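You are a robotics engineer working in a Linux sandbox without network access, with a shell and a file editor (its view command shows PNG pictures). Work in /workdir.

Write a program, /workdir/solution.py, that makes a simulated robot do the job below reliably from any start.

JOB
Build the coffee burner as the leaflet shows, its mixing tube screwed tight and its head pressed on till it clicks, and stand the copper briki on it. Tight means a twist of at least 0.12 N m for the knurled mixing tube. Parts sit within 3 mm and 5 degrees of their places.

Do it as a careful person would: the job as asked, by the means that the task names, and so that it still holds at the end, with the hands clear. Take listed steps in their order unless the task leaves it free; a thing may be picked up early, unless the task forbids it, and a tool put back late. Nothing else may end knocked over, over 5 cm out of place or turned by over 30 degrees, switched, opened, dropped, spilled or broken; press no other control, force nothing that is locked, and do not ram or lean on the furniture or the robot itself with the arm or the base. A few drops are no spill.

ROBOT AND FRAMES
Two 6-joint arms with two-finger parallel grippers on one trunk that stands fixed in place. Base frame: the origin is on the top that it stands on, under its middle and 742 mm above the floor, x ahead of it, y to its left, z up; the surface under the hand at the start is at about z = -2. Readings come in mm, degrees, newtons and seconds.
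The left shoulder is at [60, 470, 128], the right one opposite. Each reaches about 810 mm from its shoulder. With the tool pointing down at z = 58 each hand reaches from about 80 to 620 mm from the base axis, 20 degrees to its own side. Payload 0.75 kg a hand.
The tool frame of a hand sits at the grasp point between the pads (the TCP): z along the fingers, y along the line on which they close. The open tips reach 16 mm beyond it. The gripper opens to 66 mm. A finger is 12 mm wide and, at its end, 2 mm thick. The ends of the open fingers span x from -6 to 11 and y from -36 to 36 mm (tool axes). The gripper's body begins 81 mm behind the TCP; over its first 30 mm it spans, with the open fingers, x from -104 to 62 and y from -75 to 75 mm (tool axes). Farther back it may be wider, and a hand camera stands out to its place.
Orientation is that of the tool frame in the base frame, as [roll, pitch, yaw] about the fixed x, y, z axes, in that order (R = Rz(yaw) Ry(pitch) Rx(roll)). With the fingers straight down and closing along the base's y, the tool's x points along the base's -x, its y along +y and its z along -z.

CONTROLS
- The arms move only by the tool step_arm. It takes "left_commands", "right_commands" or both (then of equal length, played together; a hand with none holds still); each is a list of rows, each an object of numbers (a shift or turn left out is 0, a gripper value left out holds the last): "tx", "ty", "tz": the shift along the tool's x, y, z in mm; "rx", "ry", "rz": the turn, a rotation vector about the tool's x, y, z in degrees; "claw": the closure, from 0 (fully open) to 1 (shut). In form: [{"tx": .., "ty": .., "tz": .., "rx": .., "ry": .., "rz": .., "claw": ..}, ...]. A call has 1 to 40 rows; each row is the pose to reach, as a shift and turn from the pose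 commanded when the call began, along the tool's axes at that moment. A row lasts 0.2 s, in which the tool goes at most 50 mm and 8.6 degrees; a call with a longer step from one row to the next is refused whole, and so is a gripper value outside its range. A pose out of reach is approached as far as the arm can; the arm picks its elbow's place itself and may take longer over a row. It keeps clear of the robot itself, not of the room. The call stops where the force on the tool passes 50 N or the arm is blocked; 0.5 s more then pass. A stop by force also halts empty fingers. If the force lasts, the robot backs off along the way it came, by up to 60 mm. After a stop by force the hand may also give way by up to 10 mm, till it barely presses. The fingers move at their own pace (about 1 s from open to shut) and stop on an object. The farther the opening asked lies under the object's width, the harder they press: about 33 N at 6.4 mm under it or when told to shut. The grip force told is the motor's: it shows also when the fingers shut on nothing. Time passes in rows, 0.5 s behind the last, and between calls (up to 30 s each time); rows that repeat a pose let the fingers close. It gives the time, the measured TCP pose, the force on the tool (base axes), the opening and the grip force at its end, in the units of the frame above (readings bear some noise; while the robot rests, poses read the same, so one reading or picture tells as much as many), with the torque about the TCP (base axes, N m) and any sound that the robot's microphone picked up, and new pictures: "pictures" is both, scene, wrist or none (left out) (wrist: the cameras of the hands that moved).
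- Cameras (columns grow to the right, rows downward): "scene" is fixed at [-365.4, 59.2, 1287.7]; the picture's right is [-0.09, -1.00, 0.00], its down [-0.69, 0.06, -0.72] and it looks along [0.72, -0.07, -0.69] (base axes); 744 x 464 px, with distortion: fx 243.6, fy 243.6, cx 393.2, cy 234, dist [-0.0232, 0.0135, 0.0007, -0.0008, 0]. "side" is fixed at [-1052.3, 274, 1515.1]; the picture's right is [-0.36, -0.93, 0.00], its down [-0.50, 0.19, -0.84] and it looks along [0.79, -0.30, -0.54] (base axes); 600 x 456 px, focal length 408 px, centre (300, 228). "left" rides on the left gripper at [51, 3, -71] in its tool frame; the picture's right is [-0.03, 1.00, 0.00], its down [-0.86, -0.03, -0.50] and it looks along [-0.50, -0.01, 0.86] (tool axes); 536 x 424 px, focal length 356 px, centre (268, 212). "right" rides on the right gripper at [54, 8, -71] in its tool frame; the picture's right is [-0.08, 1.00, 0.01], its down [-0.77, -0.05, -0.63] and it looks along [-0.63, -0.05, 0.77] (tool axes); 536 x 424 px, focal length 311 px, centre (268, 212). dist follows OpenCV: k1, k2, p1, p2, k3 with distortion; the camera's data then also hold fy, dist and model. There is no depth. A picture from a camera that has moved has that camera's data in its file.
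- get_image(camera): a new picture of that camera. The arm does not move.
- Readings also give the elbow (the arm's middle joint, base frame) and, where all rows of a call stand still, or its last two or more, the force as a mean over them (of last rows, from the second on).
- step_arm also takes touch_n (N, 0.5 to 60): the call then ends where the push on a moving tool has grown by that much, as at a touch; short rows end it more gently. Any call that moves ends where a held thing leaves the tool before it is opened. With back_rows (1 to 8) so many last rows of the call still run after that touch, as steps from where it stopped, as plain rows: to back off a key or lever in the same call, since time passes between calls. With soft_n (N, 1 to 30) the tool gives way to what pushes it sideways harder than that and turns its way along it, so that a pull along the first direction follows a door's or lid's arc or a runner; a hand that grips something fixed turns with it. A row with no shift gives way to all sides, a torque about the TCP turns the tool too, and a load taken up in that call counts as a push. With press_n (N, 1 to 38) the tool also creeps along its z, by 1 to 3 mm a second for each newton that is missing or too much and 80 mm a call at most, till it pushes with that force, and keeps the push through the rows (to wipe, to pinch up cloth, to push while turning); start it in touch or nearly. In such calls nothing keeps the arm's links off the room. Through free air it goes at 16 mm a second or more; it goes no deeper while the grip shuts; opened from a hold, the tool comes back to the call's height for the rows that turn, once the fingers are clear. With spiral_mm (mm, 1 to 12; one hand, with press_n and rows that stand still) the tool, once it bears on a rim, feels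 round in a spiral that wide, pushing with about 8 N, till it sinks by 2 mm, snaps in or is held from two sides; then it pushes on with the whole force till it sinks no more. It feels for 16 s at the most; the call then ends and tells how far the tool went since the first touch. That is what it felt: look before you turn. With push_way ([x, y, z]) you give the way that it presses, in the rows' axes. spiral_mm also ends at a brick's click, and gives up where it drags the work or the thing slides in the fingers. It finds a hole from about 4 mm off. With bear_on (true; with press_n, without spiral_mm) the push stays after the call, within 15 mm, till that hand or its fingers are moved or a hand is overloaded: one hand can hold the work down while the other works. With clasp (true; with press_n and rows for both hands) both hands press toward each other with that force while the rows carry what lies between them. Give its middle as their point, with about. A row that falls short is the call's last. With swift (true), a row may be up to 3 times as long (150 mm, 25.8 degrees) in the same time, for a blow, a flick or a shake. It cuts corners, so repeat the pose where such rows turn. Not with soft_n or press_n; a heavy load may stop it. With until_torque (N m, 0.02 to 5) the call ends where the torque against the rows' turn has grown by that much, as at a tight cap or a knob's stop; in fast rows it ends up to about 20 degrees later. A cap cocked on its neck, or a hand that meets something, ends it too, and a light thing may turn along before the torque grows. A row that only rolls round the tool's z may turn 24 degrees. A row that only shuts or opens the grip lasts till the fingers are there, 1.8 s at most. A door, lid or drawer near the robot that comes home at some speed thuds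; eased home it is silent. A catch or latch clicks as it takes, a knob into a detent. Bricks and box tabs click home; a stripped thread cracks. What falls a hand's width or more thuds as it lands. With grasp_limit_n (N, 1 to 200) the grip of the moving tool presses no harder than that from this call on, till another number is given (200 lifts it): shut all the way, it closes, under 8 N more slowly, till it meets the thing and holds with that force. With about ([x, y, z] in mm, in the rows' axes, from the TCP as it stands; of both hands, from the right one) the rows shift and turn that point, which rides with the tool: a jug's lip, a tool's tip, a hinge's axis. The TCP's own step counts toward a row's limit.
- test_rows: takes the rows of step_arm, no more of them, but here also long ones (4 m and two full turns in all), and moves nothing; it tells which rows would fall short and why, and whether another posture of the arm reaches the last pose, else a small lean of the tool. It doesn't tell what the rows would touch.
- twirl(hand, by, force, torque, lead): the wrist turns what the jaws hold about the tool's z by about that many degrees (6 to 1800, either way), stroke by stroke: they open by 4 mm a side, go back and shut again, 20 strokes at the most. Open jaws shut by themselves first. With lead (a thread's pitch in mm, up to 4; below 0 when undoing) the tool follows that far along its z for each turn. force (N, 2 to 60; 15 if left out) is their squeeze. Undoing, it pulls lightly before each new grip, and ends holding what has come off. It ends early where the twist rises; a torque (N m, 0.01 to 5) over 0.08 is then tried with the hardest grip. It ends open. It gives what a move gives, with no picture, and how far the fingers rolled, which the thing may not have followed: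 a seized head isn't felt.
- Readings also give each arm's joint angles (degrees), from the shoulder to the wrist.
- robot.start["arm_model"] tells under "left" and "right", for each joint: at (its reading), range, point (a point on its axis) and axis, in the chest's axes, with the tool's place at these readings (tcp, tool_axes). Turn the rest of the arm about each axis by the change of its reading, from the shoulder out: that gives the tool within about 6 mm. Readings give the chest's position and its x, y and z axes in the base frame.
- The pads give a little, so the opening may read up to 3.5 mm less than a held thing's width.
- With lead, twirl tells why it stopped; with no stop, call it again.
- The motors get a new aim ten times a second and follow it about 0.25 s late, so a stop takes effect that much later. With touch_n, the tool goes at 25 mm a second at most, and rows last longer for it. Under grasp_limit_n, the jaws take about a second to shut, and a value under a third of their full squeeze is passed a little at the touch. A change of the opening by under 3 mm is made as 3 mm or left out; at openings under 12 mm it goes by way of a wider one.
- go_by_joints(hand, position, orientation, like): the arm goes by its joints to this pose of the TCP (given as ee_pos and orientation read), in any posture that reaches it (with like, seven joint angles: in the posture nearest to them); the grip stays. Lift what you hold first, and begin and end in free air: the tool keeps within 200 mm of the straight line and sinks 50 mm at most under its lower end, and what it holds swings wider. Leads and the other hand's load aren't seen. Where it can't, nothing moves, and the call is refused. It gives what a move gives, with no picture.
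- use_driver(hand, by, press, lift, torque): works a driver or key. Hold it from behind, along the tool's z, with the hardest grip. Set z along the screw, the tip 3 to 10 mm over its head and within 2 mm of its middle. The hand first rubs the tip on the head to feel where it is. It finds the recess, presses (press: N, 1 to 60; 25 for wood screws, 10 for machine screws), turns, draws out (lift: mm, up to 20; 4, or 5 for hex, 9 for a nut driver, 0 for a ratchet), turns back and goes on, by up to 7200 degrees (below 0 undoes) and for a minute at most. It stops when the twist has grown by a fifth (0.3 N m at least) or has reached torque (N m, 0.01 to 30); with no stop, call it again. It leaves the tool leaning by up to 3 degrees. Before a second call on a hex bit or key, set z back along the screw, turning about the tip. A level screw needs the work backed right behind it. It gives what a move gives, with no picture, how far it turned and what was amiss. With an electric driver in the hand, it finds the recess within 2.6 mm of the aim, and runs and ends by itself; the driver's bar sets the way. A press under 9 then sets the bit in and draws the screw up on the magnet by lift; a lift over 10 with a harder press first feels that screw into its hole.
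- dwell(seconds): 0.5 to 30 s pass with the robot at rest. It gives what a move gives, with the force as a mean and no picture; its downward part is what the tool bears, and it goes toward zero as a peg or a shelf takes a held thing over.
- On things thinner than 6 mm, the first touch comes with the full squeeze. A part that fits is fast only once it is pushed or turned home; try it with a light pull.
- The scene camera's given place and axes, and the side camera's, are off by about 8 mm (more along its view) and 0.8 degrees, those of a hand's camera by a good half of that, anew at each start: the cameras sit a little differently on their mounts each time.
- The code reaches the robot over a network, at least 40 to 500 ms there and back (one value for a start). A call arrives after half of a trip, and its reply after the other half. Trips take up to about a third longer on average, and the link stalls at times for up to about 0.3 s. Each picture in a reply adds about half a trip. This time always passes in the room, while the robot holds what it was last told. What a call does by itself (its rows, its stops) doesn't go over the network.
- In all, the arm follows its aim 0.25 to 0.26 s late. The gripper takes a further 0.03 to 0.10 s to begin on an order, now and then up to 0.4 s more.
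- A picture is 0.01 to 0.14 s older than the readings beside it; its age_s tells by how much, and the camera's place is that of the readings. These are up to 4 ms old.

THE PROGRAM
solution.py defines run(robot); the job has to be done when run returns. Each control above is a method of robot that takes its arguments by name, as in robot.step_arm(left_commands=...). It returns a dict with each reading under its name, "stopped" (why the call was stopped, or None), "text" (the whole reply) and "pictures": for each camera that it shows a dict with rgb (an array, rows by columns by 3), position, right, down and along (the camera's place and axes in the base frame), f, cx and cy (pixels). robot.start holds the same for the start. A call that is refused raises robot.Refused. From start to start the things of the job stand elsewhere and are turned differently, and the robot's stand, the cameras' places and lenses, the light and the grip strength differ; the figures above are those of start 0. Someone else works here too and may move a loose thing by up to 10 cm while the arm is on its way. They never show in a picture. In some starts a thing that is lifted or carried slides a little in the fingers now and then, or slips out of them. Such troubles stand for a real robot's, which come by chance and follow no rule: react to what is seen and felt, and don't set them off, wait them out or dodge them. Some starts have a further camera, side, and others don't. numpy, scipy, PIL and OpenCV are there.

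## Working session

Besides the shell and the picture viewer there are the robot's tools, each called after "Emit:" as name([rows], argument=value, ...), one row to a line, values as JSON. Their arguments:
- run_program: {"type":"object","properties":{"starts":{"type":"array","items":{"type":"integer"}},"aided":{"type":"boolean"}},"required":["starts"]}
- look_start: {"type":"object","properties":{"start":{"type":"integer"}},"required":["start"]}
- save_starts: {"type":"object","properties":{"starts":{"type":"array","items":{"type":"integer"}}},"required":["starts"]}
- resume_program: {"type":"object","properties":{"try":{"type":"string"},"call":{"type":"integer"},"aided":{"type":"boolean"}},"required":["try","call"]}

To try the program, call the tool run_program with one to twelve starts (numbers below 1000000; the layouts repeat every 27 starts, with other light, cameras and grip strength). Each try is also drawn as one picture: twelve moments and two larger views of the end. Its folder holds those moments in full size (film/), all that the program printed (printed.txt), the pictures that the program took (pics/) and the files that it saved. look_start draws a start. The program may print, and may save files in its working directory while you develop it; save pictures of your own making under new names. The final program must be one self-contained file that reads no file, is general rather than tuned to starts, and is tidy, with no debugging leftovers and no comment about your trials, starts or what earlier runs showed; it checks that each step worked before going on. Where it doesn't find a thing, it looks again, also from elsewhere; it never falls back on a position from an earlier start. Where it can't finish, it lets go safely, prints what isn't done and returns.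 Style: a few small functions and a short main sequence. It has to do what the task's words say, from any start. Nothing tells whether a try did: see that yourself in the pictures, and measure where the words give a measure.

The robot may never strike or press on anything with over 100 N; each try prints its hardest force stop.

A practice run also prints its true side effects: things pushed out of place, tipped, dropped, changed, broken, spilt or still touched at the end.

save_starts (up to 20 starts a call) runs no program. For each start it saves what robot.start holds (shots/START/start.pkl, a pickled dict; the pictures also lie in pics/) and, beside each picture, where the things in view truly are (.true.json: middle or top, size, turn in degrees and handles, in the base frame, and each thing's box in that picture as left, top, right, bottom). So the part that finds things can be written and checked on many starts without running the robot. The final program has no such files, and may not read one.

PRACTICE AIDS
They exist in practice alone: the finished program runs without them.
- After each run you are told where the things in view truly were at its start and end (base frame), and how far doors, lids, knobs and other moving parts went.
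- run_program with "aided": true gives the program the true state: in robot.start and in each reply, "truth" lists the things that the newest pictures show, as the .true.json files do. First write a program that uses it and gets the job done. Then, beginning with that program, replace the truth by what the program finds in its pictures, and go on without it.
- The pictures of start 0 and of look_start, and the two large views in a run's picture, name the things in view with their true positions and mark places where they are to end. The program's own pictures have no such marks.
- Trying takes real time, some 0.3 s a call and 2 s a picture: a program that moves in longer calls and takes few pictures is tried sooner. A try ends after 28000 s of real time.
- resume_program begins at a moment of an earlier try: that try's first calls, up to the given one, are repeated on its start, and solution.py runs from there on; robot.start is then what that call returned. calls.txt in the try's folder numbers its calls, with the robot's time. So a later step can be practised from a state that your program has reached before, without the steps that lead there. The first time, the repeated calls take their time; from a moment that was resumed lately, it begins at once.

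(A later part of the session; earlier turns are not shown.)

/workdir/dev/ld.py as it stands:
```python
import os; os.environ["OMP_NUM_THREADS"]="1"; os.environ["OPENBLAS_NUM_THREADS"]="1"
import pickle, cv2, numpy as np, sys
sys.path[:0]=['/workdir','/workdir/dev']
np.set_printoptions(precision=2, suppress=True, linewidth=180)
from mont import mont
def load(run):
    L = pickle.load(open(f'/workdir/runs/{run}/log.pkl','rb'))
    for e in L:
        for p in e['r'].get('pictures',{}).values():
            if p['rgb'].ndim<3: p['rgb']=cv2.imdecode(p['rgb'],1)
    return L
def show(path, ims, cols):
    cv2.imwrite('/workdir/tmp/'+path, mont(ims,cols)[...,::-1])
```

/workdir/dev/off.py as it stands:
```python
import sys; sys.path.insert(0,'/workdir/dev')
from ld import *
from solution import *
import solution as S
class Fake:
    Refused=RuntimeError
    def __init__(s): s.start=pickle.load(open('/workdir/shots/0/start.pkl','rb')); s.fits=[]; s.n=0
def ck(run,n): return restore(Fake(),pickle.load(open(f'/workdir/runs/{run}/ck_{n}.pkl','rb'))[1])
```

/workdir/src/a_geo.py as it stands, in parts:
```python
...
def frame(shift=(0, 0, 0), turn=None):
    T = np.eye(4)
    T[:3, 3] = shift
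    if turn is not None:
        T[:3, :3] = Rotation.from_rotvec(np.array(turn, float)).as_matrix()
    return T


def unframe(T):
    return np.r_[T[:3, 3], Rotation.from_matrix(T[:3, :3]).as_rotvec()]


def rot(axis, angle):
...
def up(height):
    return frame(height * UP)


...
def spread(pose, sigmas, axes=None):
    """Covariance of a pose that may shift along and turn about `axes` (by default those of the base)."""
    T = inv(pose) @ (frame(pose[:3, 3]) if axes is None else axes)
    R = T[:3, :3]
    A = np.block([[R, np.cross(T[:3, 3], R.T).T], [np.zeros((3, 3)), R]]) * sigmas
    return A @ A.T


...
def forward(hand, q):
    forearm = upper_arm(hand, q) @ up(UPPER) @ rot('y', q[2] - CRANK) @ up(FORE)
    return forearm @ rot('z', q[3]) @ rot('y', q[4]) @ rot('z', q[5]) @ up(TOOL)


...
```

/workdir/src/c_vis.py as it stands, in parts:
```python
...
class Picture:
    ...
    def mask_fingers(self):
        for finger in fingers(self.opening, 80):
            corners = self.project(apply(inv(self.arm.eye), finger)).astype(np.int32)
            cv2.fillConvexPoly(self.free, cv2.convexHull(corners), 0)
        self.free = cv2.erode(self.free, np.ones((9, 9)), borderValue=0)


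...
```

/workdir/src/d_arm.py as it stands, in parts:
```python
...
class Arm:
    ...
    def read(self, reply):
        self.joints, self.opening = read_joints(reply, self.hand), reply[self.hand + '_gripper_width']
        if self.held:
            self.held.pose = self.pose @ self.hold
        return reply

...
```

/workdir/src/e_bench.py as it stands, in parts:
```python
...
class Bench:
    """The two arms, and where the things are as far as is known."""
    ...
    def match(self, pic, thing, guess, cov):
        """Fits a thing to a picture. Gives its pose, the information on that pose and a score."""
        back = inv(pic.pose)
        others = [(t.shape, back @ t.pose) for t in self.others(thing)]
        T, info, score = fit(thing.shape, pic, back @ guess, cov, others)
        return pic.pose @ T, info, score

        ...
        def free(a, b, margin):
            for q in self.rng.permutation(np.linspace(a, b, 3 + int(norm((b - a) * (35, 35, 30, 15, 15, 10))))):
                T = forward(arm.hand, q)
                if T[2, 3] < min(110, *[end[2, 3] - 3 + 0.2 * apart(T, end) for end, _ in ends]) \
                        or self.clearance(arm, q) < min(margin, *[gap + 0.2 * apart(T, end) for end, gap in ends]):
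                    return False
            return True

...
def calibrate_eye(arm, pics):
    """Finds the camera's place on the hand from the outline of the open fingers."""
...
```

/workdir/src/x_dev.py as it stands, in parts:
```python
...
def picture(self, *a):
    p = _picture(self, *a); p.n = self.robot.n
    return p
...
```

Emit:
resume_program(try="014_start3", call=326)

```text
start 3: the program ran to its end; ended at 721 s after 160 calls; force stops 0; side effects: none; picture: runs/015_start3/film.png
truly, at the start (base frame, mm): burner body middle [181.0, -9.0, 50.0], turned 176.0 degrees; flame cap middle [122.0, 243.0, -2.0], turned -31.0 degrees; pot rest middle [99.0, -127.0, 32.0], turned -107.0 degrees; pot rest middle [135.0, -137.0, 32.0], turned -107.0 degrees; pot rest middle [170.0, -148.0, 32.0], turned -107.0 degrees; pot rest middle [206.0, -158.0, 32.0], turned -107.0 degrees; copper briki middle [137.0, -310.0, 37.0], turned 6.0 degrees; knurled mixing tube middle [222.0, 143.0, 3.0], turned -74.0 degrees; burner head middle [255.0, 348.0, 0.0], turned 148.0 degrees; leaflet middle [462.0, -177.0, 120.0], turned -101.0 degrees; pot rest rack middle [148.0, -157.0, 3.0], turned -107.0 degrees; ouzo glass middle [354.0, -575.0, 47.0], turned -68.0 degrees
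truly, at the end (base frame, mm): burner body middle [173.0, -4.0, 50.0], turned 163.0 degrees; flame cap middle [173.0, -4.0, 137.0], turned -33.0 degrees; pot rest middle [140.0, 7.0, 121.0], turned 163.0 degrees; pot rest middle [163.0, -38.0, 121.0], turned -107.0 degrees; pot rest middle [207.0, -14.0, 121.0], turned -17.0 degrees; pot rest middle [185.0, 29.0, 121.0], turned 73.0 degrees; copper briki middle [134.0, 10.0, 201.0], turned 163.0 degrees; knurled mixing tube middle [173.0, -4.0, 108.0], turned 149.0 degrees; burner head middle [173.0, -4.0, 128.0], turned 102.0 degrees; pot rest rack middle [144.0, -169.0, 3.0], turned -104.0 degrees; leaflet middle [462.0, -177.0, 120.0], turned -101.0 degrees
.75  0.31 -0.26] [ 0.18  0.01 -0.01]
   hover True 1 [ 1.49 -1.4  -0.02]
   #407 look rest 0.84 [0.12 0.15 0.04] [ 0.17 -0.09 -0.14]
   #407 look body 0.82 [-0.24 -0.16 -0.09] [0.05 0.02 0.01]
#408 over [-0.01  0.32 24.96  0.    0.28  0.02] [ 0.24  0.34  0.61 -0.07 -0.2   0.62] [-0.4, -1.2, 0.8] 42.4
#409 drop [-0.15  1.13 15.91 -0.79  0.31  0.02] [ 0.26  0.34  0.52  0.01 -0.26  0.23] [0.0, -0.6, 0.7] 42.4
#410 down [ 0.93  2.68  3.5  -0.31  0.41  0.01] [ 0.06  0.2  -0.68  0.23  0.57  0.35] [1.7, 4.4, 12.5] 42.4
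   #416 look body 0.82 [-0.35  0.7   0.12] [0.06 0.03 0.19]
   #416 look rest 0.64 [ 0.46  0.59 -3.82] [-1.44 -2.19  0.1 ]
== #416 rest
rest 2.64 right 0.0
   #418 look rest 0.94 [ 1.66 -4.56 -1.73] [-0.19 -0.05  4.18]
   grasp error [-0.24  0.83  0.63 -0.06 -0.11 -0.08]
   #423 grip 42.4 44.7 29.6
   #427 look rest 0.89 [-1.02  1.62  0.68] [1.29 0.51 0.08]
   #427 look body 0.82 [ 0.    0.21 -0.09] [0.01 0.16 0.07]
   hover True 0 [ 0.04  1.42 -0.58]
   #429 look rest 0.72 [ 2.02 -1.43 -0.81] [-1.5  -2.15  0.58]
   #429 look body 0.81 [-0.04 -0.36 -0.01] [-0.01  0.05 -0.05]
#445 over [ 0.07 -1.16 23.14 -0.36  0.39  0.33] [ 0.01  2.06  1.38 -0.21 -0.24  0.05] [-0.1, -0.1, -3.2] 42.4
#446 drop [-0.09 -1.15 18.72 -0.38  0.86  0.33] [ 0.    0.59  0.86 -0.01 -0.03  0.05] [-2.0, -8.6, -1.4] 42.4
#447 wiggle [ 0.5  -0.68 17.8  -0.28  0.89  0.34] [-0.    0.8   0.68 -0.15  0.01  0.05] [-0.6, -5.3, -1.8] 42.4
#448 down [ 1.93 -0.38  3.4  -0.34  0.01  0.55] [ 0.07  1.05  0.65  0.02 -0.31  0.18] [2.4, 11.4, 6.5] 42.4
   #454 look body 0.81 [-0.89 -2.26  0.07] [-0.02  0.08 -0.19]
   #454 look rest 0.76 [-0.71  0.72 -5.84] [-0.38  0.72  0.3 ]
== #454 rest
briki 0.94 right 12.0
   #456 look briki 0.9 [4.58 0.54 0.17] [-0.15 -0.11  0.28]
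   grasp error [-0.69 -0.36 -0.7  -0.22 -0.6   0.15]
   #462 grip 51.7 56.2 29.8
   #466 look briki 0.68 [-0.16  0.2   0.82] [0.22 0.09 0.13]
   #466 look body 0.96 [0.18 0.62 0.  ] [ 0.02 -0.01 -0.  ]
   hover True 3 [ 0.09  0.89 -1.13]
   #471 look briki 0.67 [0.05 0.04 0.04] [ 0.03 -0.04  0.02]
   #471 look body 0.96 [ 0.1  -0.44  0.12] [ 0.03 -0.   -0.07]
#479 over [ 0.3   0.49  3.98  0.76 -0.12 -0.01] [-0.15  0.64  0.63  0.05  0.13 -0.16] [-1.3, -6.3, -3.0] 51.7
#480 drop [ 0.61 -0.72 -0.91  1.32 -0.02 -0.01] [-0.11  0.27  0.82  0.01  0.02 -0.14] [-2.0, -9.2, -2.4] 51.7
   #486 look body 0.93 [-0.01  0.37  0.33] [ 0.01 -0.02  0.16]
   #486 look briki 0.67 [ 0.67  1.87 -2.01] [-0.06 -0.22  0.16]
== #486 briki
calls 486 cpu 6
```

```bash
cd /workdir; head -c -2800 runs/015_start3/printed.txt | cut -c1-170; python dev/sh.py 015
```

```text
rest 1.54 right 0.0
   #331 look rest 0.88 [ 3.68  0.39 -2.56] [0.05 0.17 0.4 ]
   grasp error [ 0.33 -0.39 -0.2   0.31 -0.27  0.01]
   #338 grip 42.4 44.7 30.1
   #342 look rest 0.89 [0.71 0.73 0.33] [ 0.16 -0.29 -0.14]
   #342 look body 0.79 [ 0.8  -1.13 -0.15] [ 0.18 -0.23  0.08]
   hover True 0 [ 0.45 -0.08  0.6 ]
   #344 look rest 0.78 [-0.39 -2.53 -0.69] [-2.58  0.39 -0.31]
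   #344 look body 0.77 [ 0.18 -0.16 -0.06] [ 0.02 -0.09  0.02]
#360 over [ 0.19 -0.41 24.07 -0.42 -0.18  0.3 ] [-0.09  1.05  0.34  0.05 -0.14 -0.45] [0.5, 3.8, 0.8] 42.1
#361 drop [ 0.17 -0.74 15.48  0.42 -0.09  0.29] [-0.16  0.49  0.35  0.08 -0.09 -0.06] [-0.8, -1.7, 1.5] 42.1
#362 down [ 0.26 -0.65  3.21  0.22 -0.09  0.31] [-0.13  0.21 -0.64 -0.08  0.83  0.25] [0.3, 3.8, 13.2] 42.1
   #368 look body 0.77 [ 1.17 -0.04 -0.1 ] [-0.01 -0.08 -0.2 ]
   #368 look rest 0.68 [ 0.23  1.37 -4.83] [-0.    2.63 -0.22]
== #368 rest
rest 1.78 right 12.0
   #370 look rest 0.93 [ 3.07 -1.64 -1.93] [-0.08 -0.05  1.81]
   grasp error [ 0.51  0.45  0.32 -0.32  0.45 -0.52]
   #377 grip 42.4 44.7 29.6
   #380 look rest 0.95 [ 1.63 -1.4   0.45] [-0.92 -0.58  0.31]
   #380 look body 0.85 [-0.67  0.24 -0.1 ] [-0.11 -0.04 -0.02]
   hover True 0 [ 0.94 -0.1   0.94]
   #382 look rest 0.9 [-0.04  0.01 -0.18] [0.09 0.09 0.06]
   #382 look body 0.85 [0.17 0.22 0.17] [-0.06 -0.04  0.05]
#386 over [-0.11  0.46 23.71 -0.26 -0.12  0.08] [-0.11  0.7   0.92 -0.16  0.06  0.01] [-1.2, -5.0, -1.4] 42.4
#387 drop [ 0.25  0.94 14.93 -0.21 -1.27  0.09] [-0.12  0.26  0.9  -0.31 -0.04 -0.  ] [-1.2, -4.4, -0.2] 42.4
#388 down [-2.88  0.58  3.23 -0.28 -0.54 -0.09] [-0.13 -0.09 -0.22 -0.22  0.26  0.49] [2.3, 0.7, 12.9] 42.4
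   #394 look body 0.84 [1.   6.38 0.22] [-0.05 -0.03  0.14]
   #394 look rest 0.63 [ 0
```

View /workdir/tmp/a.png

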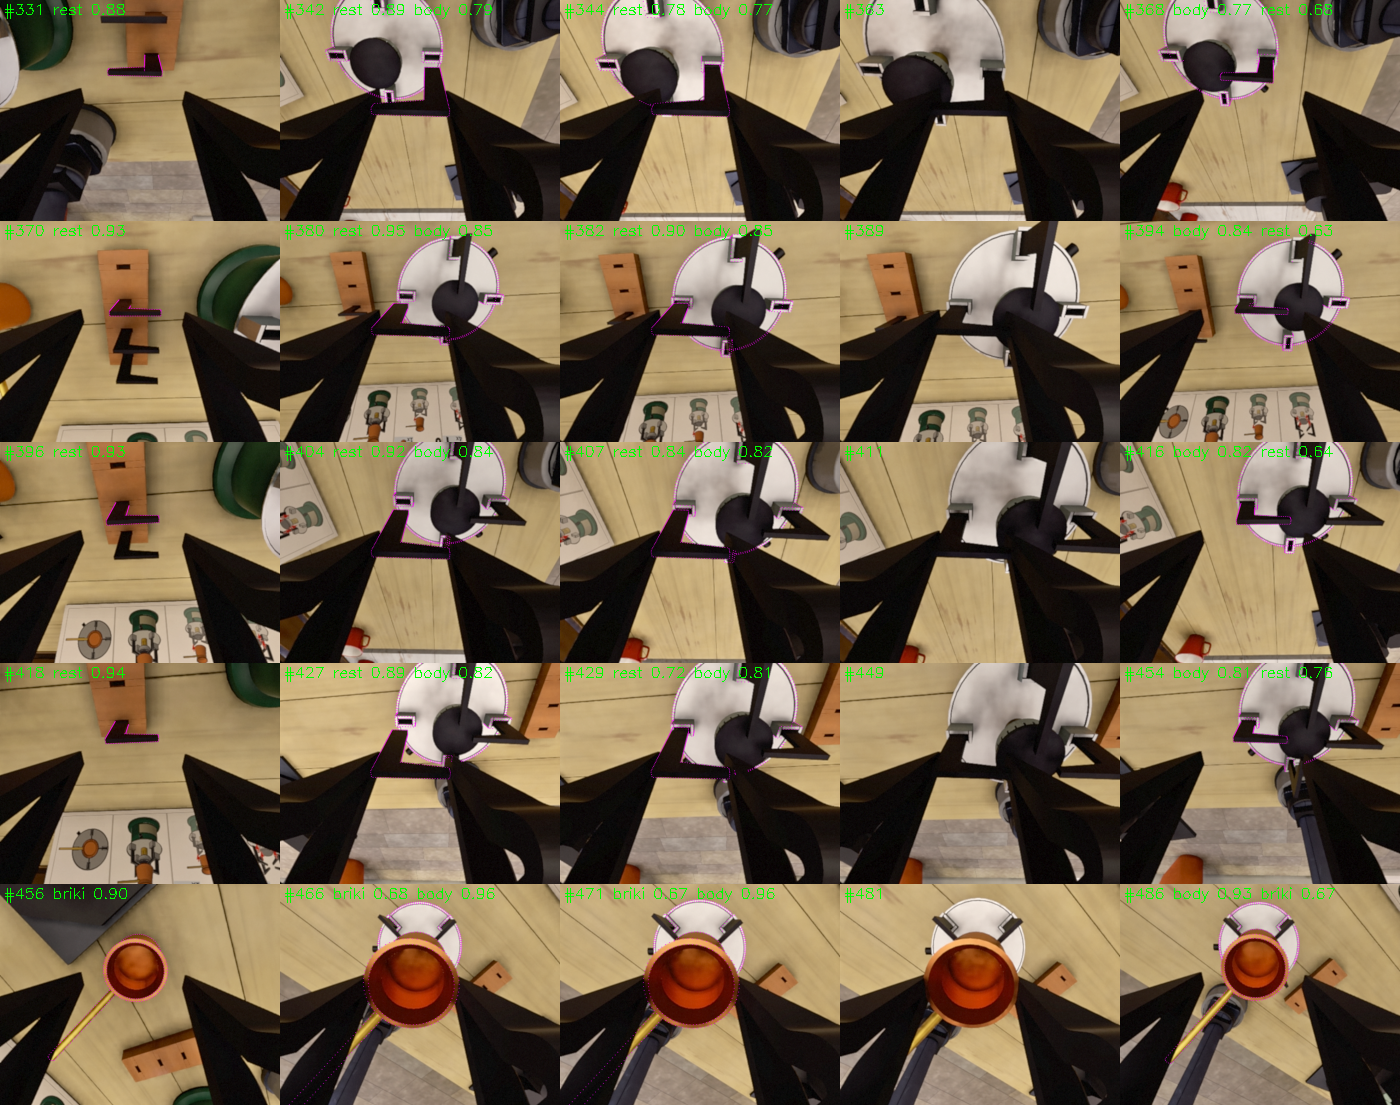

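```bash
cd /workdir
cat >> dev/off.py <<'E'
def pics_of(run,bench,lo=0,hi=1e9):
    L=load(run); out=[]
    for i,e in enumerate(L):
        if 'left_ee_pos' in e['r']:
            for a in bench.arms: a.held=None; a.read(e['r'])
        for a in bench.arms:
            n=e.get('n',i)
            if i and a.hand in e['r']['pictures'] and lo<=n<=hi:
                p=a.picture(e['r']); p.n=n; p.tag=e.get('tag'); p.truth=e['r'].get('truth'); out.append(p)
    return out
def fresh(run):
    f=Fake(); f.start=load(run)[0]['r']; return Bench(f)
E
cat > tmp/c1.py <<'E'
import sys; sys.path.insert(0,'/workdir/dev')
from off import *
R=[]
for run in ('007_start3','006_start40','006_start41','006_start42','006_start43'):
    b=fresh(run); P=pics_of(run,b)
    sz={t['name']:t['size'] for p in P for t in p.truth}; s=(sz['burner body'][0]+sz['burner body'][2]+sz['pot rest rack'][1])/376
    for a in b.arms:
        PP=[p for p in P if p.arm is a]; e0=a.eye; calibrate_eye(a,PP[:6]); V=[]
        for p in PP:
            if p.tag=='burner body' or (p.tag is None and p.n>39):
                p.free[:]=1; p.mask_fingers()
                t=[t for t in p.truth if t['name']=='burner body'][0]; W=frame((*t['centre'][:2],t['foot_top_z'][0]))@rot('z',np.radians(t['yaw']))
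                pose,_,_=b.match(p,b.body,W,spread(W,(22,22,12,.06,.06,.08),W@up(95)))
                pose,info,sc=b.match(p,b.body,pose,spread(pose,(4,4,6,.04,.04,.08),pose@up(95)))
                if sc>.52: V.append((p,inv(p.pose)@pose,inv(np.linalg.cholesky(inv(info)+spread(np.eye(4),(.25,.25,.25,.0015,.0015,.0015),up(95)))),W))
        sd=np.r_[.02,.015,.02,.06,.04,.04,[.003]*3,4,4,4,.4,.4,.4,.006,.002]
        def f(x): return np.r_[np.concatenate([w@unframe(inv(forward(a.hand,p.joints+x[:6])@frame(x[9:12],x[6:9])@a.eye@frame(T[:3,3]*(s+x[16]-1))@T)@frame(x[12:15])@W@rot('z',x[15])) for p,T,w,W in V]),x/sd]
        r=least_squares(f,np.zeros(17),x_scale=sd); C=inv(r.jac.T@r.jac)
        print(run,a.hand,len(V),round(s,3),'eye',r.x[9:12],'sd',np.sqrt(np.diag(C))[9:12],'rot',r.x[6:9]*57.3,'rms %.2f'%r.fun[:-17].std(),'vs given',a.eye[:3,3]-e0[:3,3]); R.append(r.x[9:12])
print(np.mean(R,0))
E
python tmp/c1.py
```

```text
007_start3 left 7 1.032 eye [-1.16  0.13  1.  ] sd [0.2  0.15 0.46] rot [0.17 0.07 0.01] rms 1.01 vs given [-3.24  6.27 -1.91]
007_start3 right 7 1.032 eye [-0.94  0.02  0.12] sd [0.25 0.22 0.52] rot [-0.18  0.03  0.01] rms 1.07 vs given [ 1.05  3.54 -2.12]
006_start40 left 5 1.008 eye [-1.45  0.31  0.97] sd [0.23 0.23 0.55] rot [ 0.21  0.17 -0.01] rms 0.86 vs given [ 0.17 -2.53  2.32]
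006_start40 right 3 1.008 eye [-0.42  0.5  -1.61] sd [0.55 0.53 1.5 ] rot [-0.06  0.14  0.01] rms 0.34 vs given [-2.34  3.66  0.49]
006_start41 left 4 1.021 eye [-1.64  0.16 -3.67] sd [0.24 0.25 1.09] rot [ 0.24  0.31 -0.  ] rms 1.38 vs given [-1.   -3.59 -2.31]
006_start41 right 5 1.021 eye [-0.76  0.12 -0.  ] sd [0.27 0.25 0.68] rot [0.  0.1 0. ] rms 0.63 vs given [ 3.11  1.17 -3.38]
006_start42 left 4 0.973 eye [-0.87 -0.42  0.96] sd [0.3  0.27 1.01] rot [ 0.21 -0.08 -0.01] rms 0.76 vs given [ 1.08 -3.27 -0.75]
006_start42 right 5 0.973 eye [-0.62 -0.12  0.31] sd [0.26 0.3  0.62] rot [-0.19  0.06  0.01] rms 0.84 vs given [-1.43  4.43  0.92]
006_start43 left 5 1.08 eye [-1.15  0.35  0.51] sd [0.21 0.21 0.57] rot [ 0.17 -0.1  -0.01] rms 0.51 vs given [-4.   -2.45  1.6 ]
006_start43 right 5 1.08 eye [-1.14 -0.48 -0.72] sd [0.26 0.24 0.69] rot [-0.19  0.07 -0.01] rms 1.05 vs given [0.34 3.31 6.01]
[-1.02  0.06 -0.21]
```

```bash
cd /workdir && cat build.sh && wc -l src/* dev/*
```

```text
#!/bin/bash
# build.sh dev | final
cd /workdir/src
if [ "$1" = final ]; then cat [a-w]_*.py | grep -v '# DEBUG' > ../solution.py
else cat [a-w]_*.py | sed 's/^def run(robot)/def job(robot)/' | cat - x_dev.py y_exp.py > ../solution.py; fi
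cd ..; python -c "import solution"
  126 src/a_geo.py
  109 src/b_shapes.py
  113 src/c_vis.py
  109 src/d_arm.py
  191 src/e_bench.py
   64 src/g_plan.py
   66 src/h_skill.py
  107 src/x_dev.py
   43 src/y_exp.py
   35 dev/cal.py
    2 dev/cat.sh
   62 dev/e2.py
   75 dev/e3.py
   50 dev/explib.py
   89 dev/kin.py
   13 dev/ld.py
   85 dev/mot.py
   10 dev/moved.py
   20 dev/off.py
   30 dev/sh.py
   35 dev/shapefit.py
   10 dev/shapes.py
  193 dev/vis.py
 1637 total
```

```bash
cd /workdir && cat src/a_geo.py src/b_shapes.py src/c_vis.py
```

```text
"""Builds the coffee burner (tube, head, cap, four pot rests) and stands the briki on it.

Lengths are in mm and angles in radians. A pose is a 4 x 4 matrix in the base frame.
"""
from itertools import product

import cv2
import numpy as np
from numpy.linalg import inv, norm
from scipy.optimize import least_squares
from scipy.spatial import ConvexHull
from scipy.spatial.transform import Rotation


class Trouble(Exception):
    """A step did not work out."""


# ---------------------------------------------------------------- geometry

UP = np.array([0.0, 0.0, 1.0])


def frame(shift=(0, 0, 0), turn=None):
    T = np.eye(4)
    T[:3, 3] = shift
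    if turn is not None:
        T[:3, :3] = Rotation.from_rotvec(np.array(turn, float)).as_matrix()
    return T


def unframe(T):
    return np.r_[T[:3, 3], Rotation.from_matrix(T[:3, :3]).as_rotvec()]


def rot(axis, angle):
    i, j = {'x': (1, 2), 'y': (2, 0), 'z': (0, 1)}[axis]
    T = np.eye(4)
    T[i, i] = T[j, j] = np.cos(angle)
    T[j, i] = np.sin(angle)
    T[i, j] = -T[j, i]
    return T


def up(height):
    return frame(height * UP)


def turns(n):
    return [rot('z', 2 * np.pi * k / n) for k in range(n)]


def apply(T, points):
    return np.asarray(points, float) @ T[:3, :3].T + T[:3, 3]


def apart(A, B):
    return norm(A[:3, 3] - B[:3, 3])


def spread(pose, sigmas, axes=None):
    """Covariance of a pose that may shift along and turn about `axes` (by default those of the base)."""
    T = inv(pose) @ (frame(pose[:3, 3]) if axes is None else axes)
    R = T[:3, :3]
    A = np.block([[R, np.cross(T[:3, 3], R.T).T], [np.zeros((3, 3)), R]]) * sigmas
    return A @ A.T


# ---------------------------------------------------------------- kinematics

SIDE = {'left': -1.0, 'right': 1.0}
UPPER, FORE, TOOL, CRANK = 305.9, 300.0, 199.8, np.radians(11.22)
LOWEST, HIGHEST = np.radians([[-170, -90, 32, -160, 14, -166], [170, 66, 168, 160, 121, 166]])


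def shoulder(hand):
    return np.array([60.0, -470.0 * SIDE[hand], 128.0])


def upper_arm(hand, q):
    return frame(shoulder(hand)) @ rot('z', q[0]) @ rot('y', q[1] + CRANK)


def forward(hand, q):
    forearm = upper_arm(hand, q) @ up(UPPER) @ rot('y', q[2] - CRANK) @ up(FORE)
    return forearm @ rot('z', q[3]) @ rot('y', q[4]) @ rot('z', q[5]) @ up(TOOL)


def inverse(hand, T):
    w = T[:3, 3] - TOOL * T[:3, 2] - shoulder(hand)
    bend = np.arccos(min(1, (w @ w - UPPER ** 2 - FORE ** 2) / (2 * UPPER * FORE)))
    lean = np.arctan2(np.hypot(w[0], w[1]), w[2]) - np.arctan2(FORE * np.sin(bend), UPPER + FORE * np.cos(bend))
    waist = np.arctan2(w[1], w[0])
    M = (rot('z', waist) @ rot('y', lean + bend)).T @ T
    return np.array([waist, lean - CRANK, bend + CRANK, np.arctan2(M[1, 2], M[0, 2]),
                     np.arctan2(np.hypot(M[0, 2], M[1, 2]), M[2, 2]), np.arctan2(M[2, 1], -M[2, 0])])


def jacobian(hand, q, point):
    """How a point that rides with the tool shifts and turns per radian of each joint."""
    back = inv(forward(hand, q)) @ frame(point)
    return np.array([unframe(frame(-point) @ forward(hand, q + e) @ back) for e in 1e-5 * np.eye(6)]).T / 1e-5


def read_pose(reply, hand):
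    turn = Rotation.from_euler('xyz', reply[hand + '_orientation'], degrees=True)
    return frame(reply[hand + '_ee_pos'], turn.as_rotvec())


def read_joints(reply, hand):
    """The joint readings, which come rounded, sharpened with the pose reading."""
    s = SIDE[hand]
    q = np.radians(np.delete(reply[hand + '_joint angles'], 2) * [s, 1, 1, s, 1, s])
    T, F = read_pose(reply, hand), forward(hand, q)
    noise = np.repeat([0.2, 1e-3], 3)
    miss = np.r_[T[:3, 3] - F[:3, 3], unframe(T @ inv(F))[3:]] / noise
    J = jacobian(hand, q, T[:3, 3]) / noise[:, None]
    return q + np.linalg.solve(J.T @ J + np.eye(6) / 5e-4 ** 2, J.T @ miss)


def overhead(hand, swing, reach, height):
    """Joints for a hand that points down, swung toward the middle by so many degrees."""
    T = frame(shoulder(hand) * (1, 1, 0)) @ rot('z', np.radians(swing) * SIDE[hand]) @ frame((reach, 0, height))
    return inverse(hand, T @ rot('y', np.pi + 0.15))


# ---------------------------------------------------------------- shapes

def lathe(*rings, sides=36):
    a = np.arange(sides) * 2 * np.pi / sides
    return np.vstack([np.c_[r * np.cos(a), r * np.sin(a), np.full(sides, z)] for r, z in rings])


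def box(xs, ys, zs):
    return np.array(list(product(xs, ys, zs)), float)


class Shape:
    """A union of convex pieces, with points along the edges that a camera can see.

    `rims` are the edges of hollows. `shade` tells whether the faces look darker (-1) or lighter (1) than
    what is behind them, or either (0); the first `bright` pieces have light tops.
    """

    def __init__(self, pieces, rims=(), bright=0, shade=-1, step=2.0, size=1.0):
        self.pieces = [size * p for p in pieces]
        self.corners = np.vstack(self.pieces)
        self.low, self.high = self.corners.min(0), self.corners.max(0)
        hulls = [ConvexHull(p) for p in self.pieces]
        self.planes = [np.unique(h.equations.round(5), axis=0) for h in hulls]
        lines = [(size * a, size * b, UP, UP, -1, 1, -1) for rim in rims for a, b in zip(rim, np.roll(rim, -1, 0))]
        for k, h in enumerate(hulls):
            for i, j in zip(np.repeat(np.arange(h.nsimplex), 3), h.neighbors.ravel()):
                n1, n2 = h.equations[i, :3], h.equations[j, :3]
                a, b = h.points[np.intersect1d(h.simplices[i], h.simplices[j])]
                if n1 @ n2 < 0.9999 and np.cross(n1, n2) @ (b - a) > 0:
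                    lines.append((a, b, n1, n2, *(1 if k < bright and n[2] > 0.9 else shade for n in (n1, n2)), k))
        rows = []
        for a, b, *faces in lines:
            n = max(1, round(norm(b - a) / step))
            rows += [np.hstack([a + (b - a) * (i + 0.5) / n, (b - a) / norm(b - a), *faces]) for i in range(n)]
        rows = np.array(rows)
        piece = rows[:, 14:]
        seam = (self.gaps(rows[:, :3]) < 0.02) & (piece != np.arange(len(pieces))) & (piece >= 0)
        crease = self.gaps(rows[:, :3] + 0.1 * (rows[:, 6:9] + rows[:, 9:12])) < 0
        rows = rows[~seam.any(1) | crease.any(1)]
        self.points, self.along, self.n1, self.n2, self.shades, self.piece = np.split(rows, [3, 6, 9, 12, 14], axis=1)

    def gaps(self, points):
        """About how far each point lies outside each piece."""
        return np.array([(points @ p[:, :3].T + p[:, 3]).max(1) for p in self.planes]).T

    def hides(self, eye, points, grow=-0.05):
        hidden = np.zeros(len(points), bool)
        for p in self.planes:
            slope = (points - eye) @ p[:, :3].T + 1e-9
            t = (grow - p[:, :3] @ eye - p[:, 3]) / slope
            hidden |= np.where(slope < 0, t, 0).max(1) < np.minimum(np.where(slope > 0, t, 1).min(1), 1)
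        return hidden

    def edges(self, eye):
        """The edge points seen from `eye`, their directions and the sign of the step in brightness there."""
        view = eye - self.points
        a, b = (view * self.n1).sum(1) > 0, (view * self.n2).sum(1) > 0
        step = np.sign(a * self.shades[:, 0] - b * self.shades[:, 1])
        i = np.flatnonzero((a != b) | (step != 0))
        i = i[~self.hides(eye, self.points[i]) | (self.piece[i, 0] < 0)]
        return self.points[i], self.along[i], step[i]


def make_shapes(size):
    """The kit at a given scale. Each part has its origin under its foot."""
    socket = box((39.6, 60.4), (-5.45, 5.45), (91.4, 112))
    slot = np.array([(42, -3, 112), (58, -3, 112), (58, 3, 112), (42, 3, 112)])
    body = [lathe((62.7, 88.6), (62.7, 93.4), sides=72), *[apply(t, socket) for t in turns(4)],
            lathe((60, 0), (60, 4)), lathe((45, 3), (45, 88.6)), lathe((4.75, 91.4), (4.75, 101.3), sides=16)]
    arm = np.vstack([box([-7], (-2, 2), (58.3, 68.6)), box([-36], (-2, 2), (63.4, 68.6))])
    handle = apply(frame((24.2, 0, 49.8)) @ rot('y', 1.174), lathe((3.5, 0), (3.5, 90), sides=12))
    kit = {
        'body': dict(pieces=body, rims=[lathe((60.9, 93.4), sides=72)] + [apply(t, slot) for t in turns(4)],
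                     bright=5, step=3),
        'tube': dict(pieces=[lathe((11, 0), (11, 31.1)), lathe((7, 31.1), (7, 40))], rims=[lathe((5.4, 40))], shade=0),
        'head': dict(pieces=[lathe((21.2, 0), (21.2, 15), sides=48)], rims=[lathe((16.5, 15)), lathe((7.2, 9.1))],
                     bright=1),
        'cap': dict(pieces=[lathe((21.8, 8), (21.8, 12.7), sides=64), lathe((15, 0), (15.5, 8))]),
        'rest': dict(pieces=[box((-7, 7), (-2, 2), (0, 68.6)), arm], step=1.5),
        'briki': dict(pieces=[lathe((22.5, 48.8), (27, 62.5)), lathe((27.4, 0), (28.6, 1.8), (22.5, 48.8)), handle],
                      rims=[lathe((24.2, 62.5))], bright=1, shade=0, step=2.5),
        'rack': dict(pieces=[box((-26, 26), (-70, 70), (0, 21))], step=3)}
    return {kind: Shape(**drawing, size=size) for kind, drawing in kit.items()}


def fingers(opening, length=54):
    tip, root = box((-0.6, 9.2), (0.05, 1.6), [15.5]), box((-20.2, 19.9), (5.46, 25.6), [-38.3])
    finger = np.vstack([tip, tip + (root - tip) * length / 54]) + (0, opening / 2, 0)
    return [finger, finger * (1, -1, 1)]


def hand_balls(opening):
    """Balls (x, y, z, radius) that fill the gripper, in the tool frame."""
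    t = np.linspace(0, 1, 10)[:, None] ** 1.5
    balls = [(1 - t) * [x0, s * (opening / 2 + 1.5), 14, 2] + t * [x1, s * (opening / 2 + 19), -55, 13]
             for x0, x1 in ((1, -19), (8, 19)) for s in (1, -1)]
    return np.vstack(balls + [(0, y, -95, 23) for y in (-56, -28, 0, 28, 56)]
                     + [(52, 0, -85, 20), (-92, 0, -127, 36), (-45, 0, -135, 25), (0, 0, -140, 38), (0, 0, -170, 38)])


OPEN = 66.0
OPEN_FINGERS = Shape(fingers(OPEN), step=1)
MAST = Shape([lathe((56, -10), (56, 50)), lathe((48, 50), (48, 100)), lathe((30, 100), (30, 900))], step=50)
PEDESTAL = Shape([lathe((100, -140), (100, -100), (72, -60), (72, 30)), box((-200, 105), (-105, 105), (-150, -125))],
                 step=50)
LEAFLET = Shape([np.vstack([box((0, 205), (-225, 225), [0]), box([102], (-225, 225), [282])])], shade=0, step=8)


# ---------------------------------------------------------------- fitting shapes to pictures

NUDGES = [frame(e[:3], e[3:]) for e in 1e-4 * np.eye(6)]


def sample(image, pixels, mode=cv2.INTER_LINEAR):
    pixels = np.asarray(pixels, np.float32)
    values = cv2.remap(image, pixels.reshape(len(pixels), -1, 2), None, mode)
    return values.reshape(pixels.shape[:-1] + image.shape[2:])


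class Picture:
    """A picture from a hand's camera, and where its fingers leave it `free`."""

    def __init__(self, arm, data):
        self.arm, self.joints, self.opening = arm, arm.joints, arm.opening
        self.rgb = np.ascontiguousarray(data['rgb'])
        self.f = data['f']
        self.centre = np.array([data['cx'], data['cy']]) - 0.5
        self.tone = cv2.GaussianBlur(np.sqrt(self.rgb.astype(np.float32) + 60) * 26, (0, 0), 0.7)
        self.free = np.ones(self.rgb.shape[:2], np.uint8)
        gx, gy = cv2.Sobel(self.tone, -1, 1, 0), cv2.Sobel(self.tone, -1, 0, 1)
        way = np.arctan2(2 * (gx * gy).sum(2), (gx * gx - gy * gy).sum(2)) / 2
        plain = cv2.Canny(gx.astype(np.int16), gy.astype(np.int16), 28, 50, L2gradient=True) == 0
        masks = [plain | (np.abs(np.sin(way - k * np.pi / 12)) > 0.3) for k in range(12)]
        self.to_edge = np.array([cv2.distanceTransform(m.astype(np.uint8), cv2.DIST_L2, 3) for m in masks], np.float16)

    @property
    def pose(self):
        return forward(self.arm.hand, self.joints + self.arm.offset) @ self.arm.eye

    def project(self, points):
        return points[..., :2] / np.maximum(points[..., 2:], 1.0) * self.f + self.centre

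    def mask_fingers(self):
        for finger in fingers(self.opening, 80):
            corners = self.project(apply(inv(self.arm.eye), finger)).astype(np.int32)
            cv2.fillConvexPoly(self.free, cv2.convexHull(corners), 0)
        self.free = cv2.erode(self.free, np.ones((9, 9)), borderValue=0)


def outline(shape, pic, T, others=()):
    """Visible edge pixels of a shape at pose T (camera frame): normals, motion with the shape, brightness step."""
    points, along, step = shape.edges(inv(T)[:3, 3])
    seen = apply(T, points)
    pixels = pic.project(seen)
    tangent = pic.project(apply(T, points + 0.1 * along)) - pixels
    length = norm(tangent, axis=1)
    keep = (seen[:, 2] > 30) & (length * seen[:, 2] > 0.025 * pic.f) & (sample(pic.free, pixels, cv2.INTER_NEAREST) > 0)
    for other, pose in others:
        keep &= ~other.hides(inv(pose)[:3, 3], apply(inv(pose), seen), 1.0)
    normal = (tangent[:, ::-1] * [1, -1])[keep] / length[keep, None]
    flow = np.stack([(pic.project(apply(T @ nudge, points)) - pixels)[keep] / 1e-4 for nudge in NUDGES], -1)
    return pixels[keep], normal, flow, step[keep]


def edges_across(pic, pixels, normal, step, reach):
    """Offsets, credit (0 to 1) and contrast of the picture's edges along the normals of an outline."""
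    s = np.arange(-reach - 1, reach + 1.1, 0.5)
    line = pixels[:, None] + s[:, None] * normal[:, None]
    tone = sum(sample(pic.tone, line + k * (normal[:, ::-1] * [1, -1])[:, None]) for k in (-1, 0, 1)) / 3
    rise = (tone[:, 3:] - tone[:, :-3]) / 1.5
    contrast = norm(rise * (rise * step[:, None, None] >= 0), axis=2)
    a, b, c = contrast[:, :-2], contrast[:, 1:-1], contrast[:, 2:]
    peak = (b > a) & (b >= c)
    offset = s[2:-3] + 0.25 + 0.25 * (c - a) / np.maximum(2 * b - a - c, 1e-6) * peak
    return offset, peak * b ** 3 / (b ** 3 + 9.0 ** 3), b


def snap(shape, pic, T, guess, cov, others):
    """Pulls an outline onto the nearest edges. Gives the pose, its information and the share of it that matched."""
    for blur in (2.5, 1.5, 1.0, 0.7):
        pixels, normal, flow, step = outline(shape, pic, T, others)
        if len(pixels) < 12:
            return T, np.zeros((6, 6)), 0.0
        J = np.einsum('ni,nij->nj', normal, flow)
        offset, credit, contrast = edges_across(pic, pixels, normal, step, np.ceil(3 * blur))
        pull, change = inv(cov) @ unframe(inv(guess) @ T), np.zeros(6)
        for _ in range(4):
            near = credit * np.exp(-0.5 * ((offset - (J @ change)[:, None]) / blur) ** 2)
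            aim = (near * contrast * offset).sum(1) / ((near * contrast).sum(1) + 1e-9)
            weighted = J.T * near.max(1) / (2 * blur) ** 2
            change = np.linalg.solve(weighted @ J + inv(cov), weighted @ aim - pull)
        T = T @ frame(change[:3], change[3:])
    return T, weighted @ J, near.max(1).mean()


def fit(shape, pic, guess, cov, others=()):
    """Searches round a guessed pose (camera frame) for the best match of a shape. Gives what `snap` gives."""
    pixels, normal, flow, _ = outline(shape, pic, guess, others)
    if len(pixels) < 12:
        return guess, np.zeros((6, 6)), 0.0
    rng, root = np.random.default_rng(0), np.linalg.cholesky(cov)
    some = rng.permutation(len(pixels))[:120]
    way = np.round(np.arctan2(normal[some, 1], normal[some, 0]) * 12 / np.pi).astype(int) % 12
    flow = (flow[some] @ root).reshape(-1, 6)
    _, gain, axes = np.linalg.svd(flow / np.sqrt(len(some)), full_matrices=False)
    trials = 1.3 * rng.normal(size=(3000, 6))
    for blur in (5.0, 3.0, 1.5):
        moved = np.round(pixels[some] + (trials @ flow.T).reshape(len(trials), -1, 2)).astype(int)
        moved = moved.clip(0, np.array(pic.free.shape[::-1]) - 1)
        miss = pic.to_edge[way, moved[..., 1], moved[..., 0]].astype(np.float32) / blur
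        best = trials[np.argsort(0.002 * (trials ** 2).sum(1) - (1 / (1 + miss ** 2)).mean(1))[:60]]
        jitter = (rng.normal(size=(1500, 6)) * 0.6 * blur / np.maximum(gain, blur)) @ axes
        trials = np.vstack([best, best.repeat(25, 0) + jitter])
    starts = [np.zeros(6)]
    for trial in best:
        if len(starts) < 5 and all(norm(gain * (axes @ (trial - s))) > 3 for s in starts):
            starts.append(trial)
    fits = [snap(shape, pic, guess @ frame(*np.split(root @ s, 2)), guess, cov, others) for s in starts]
    return max(fits, key=lambda f: f[2])
```

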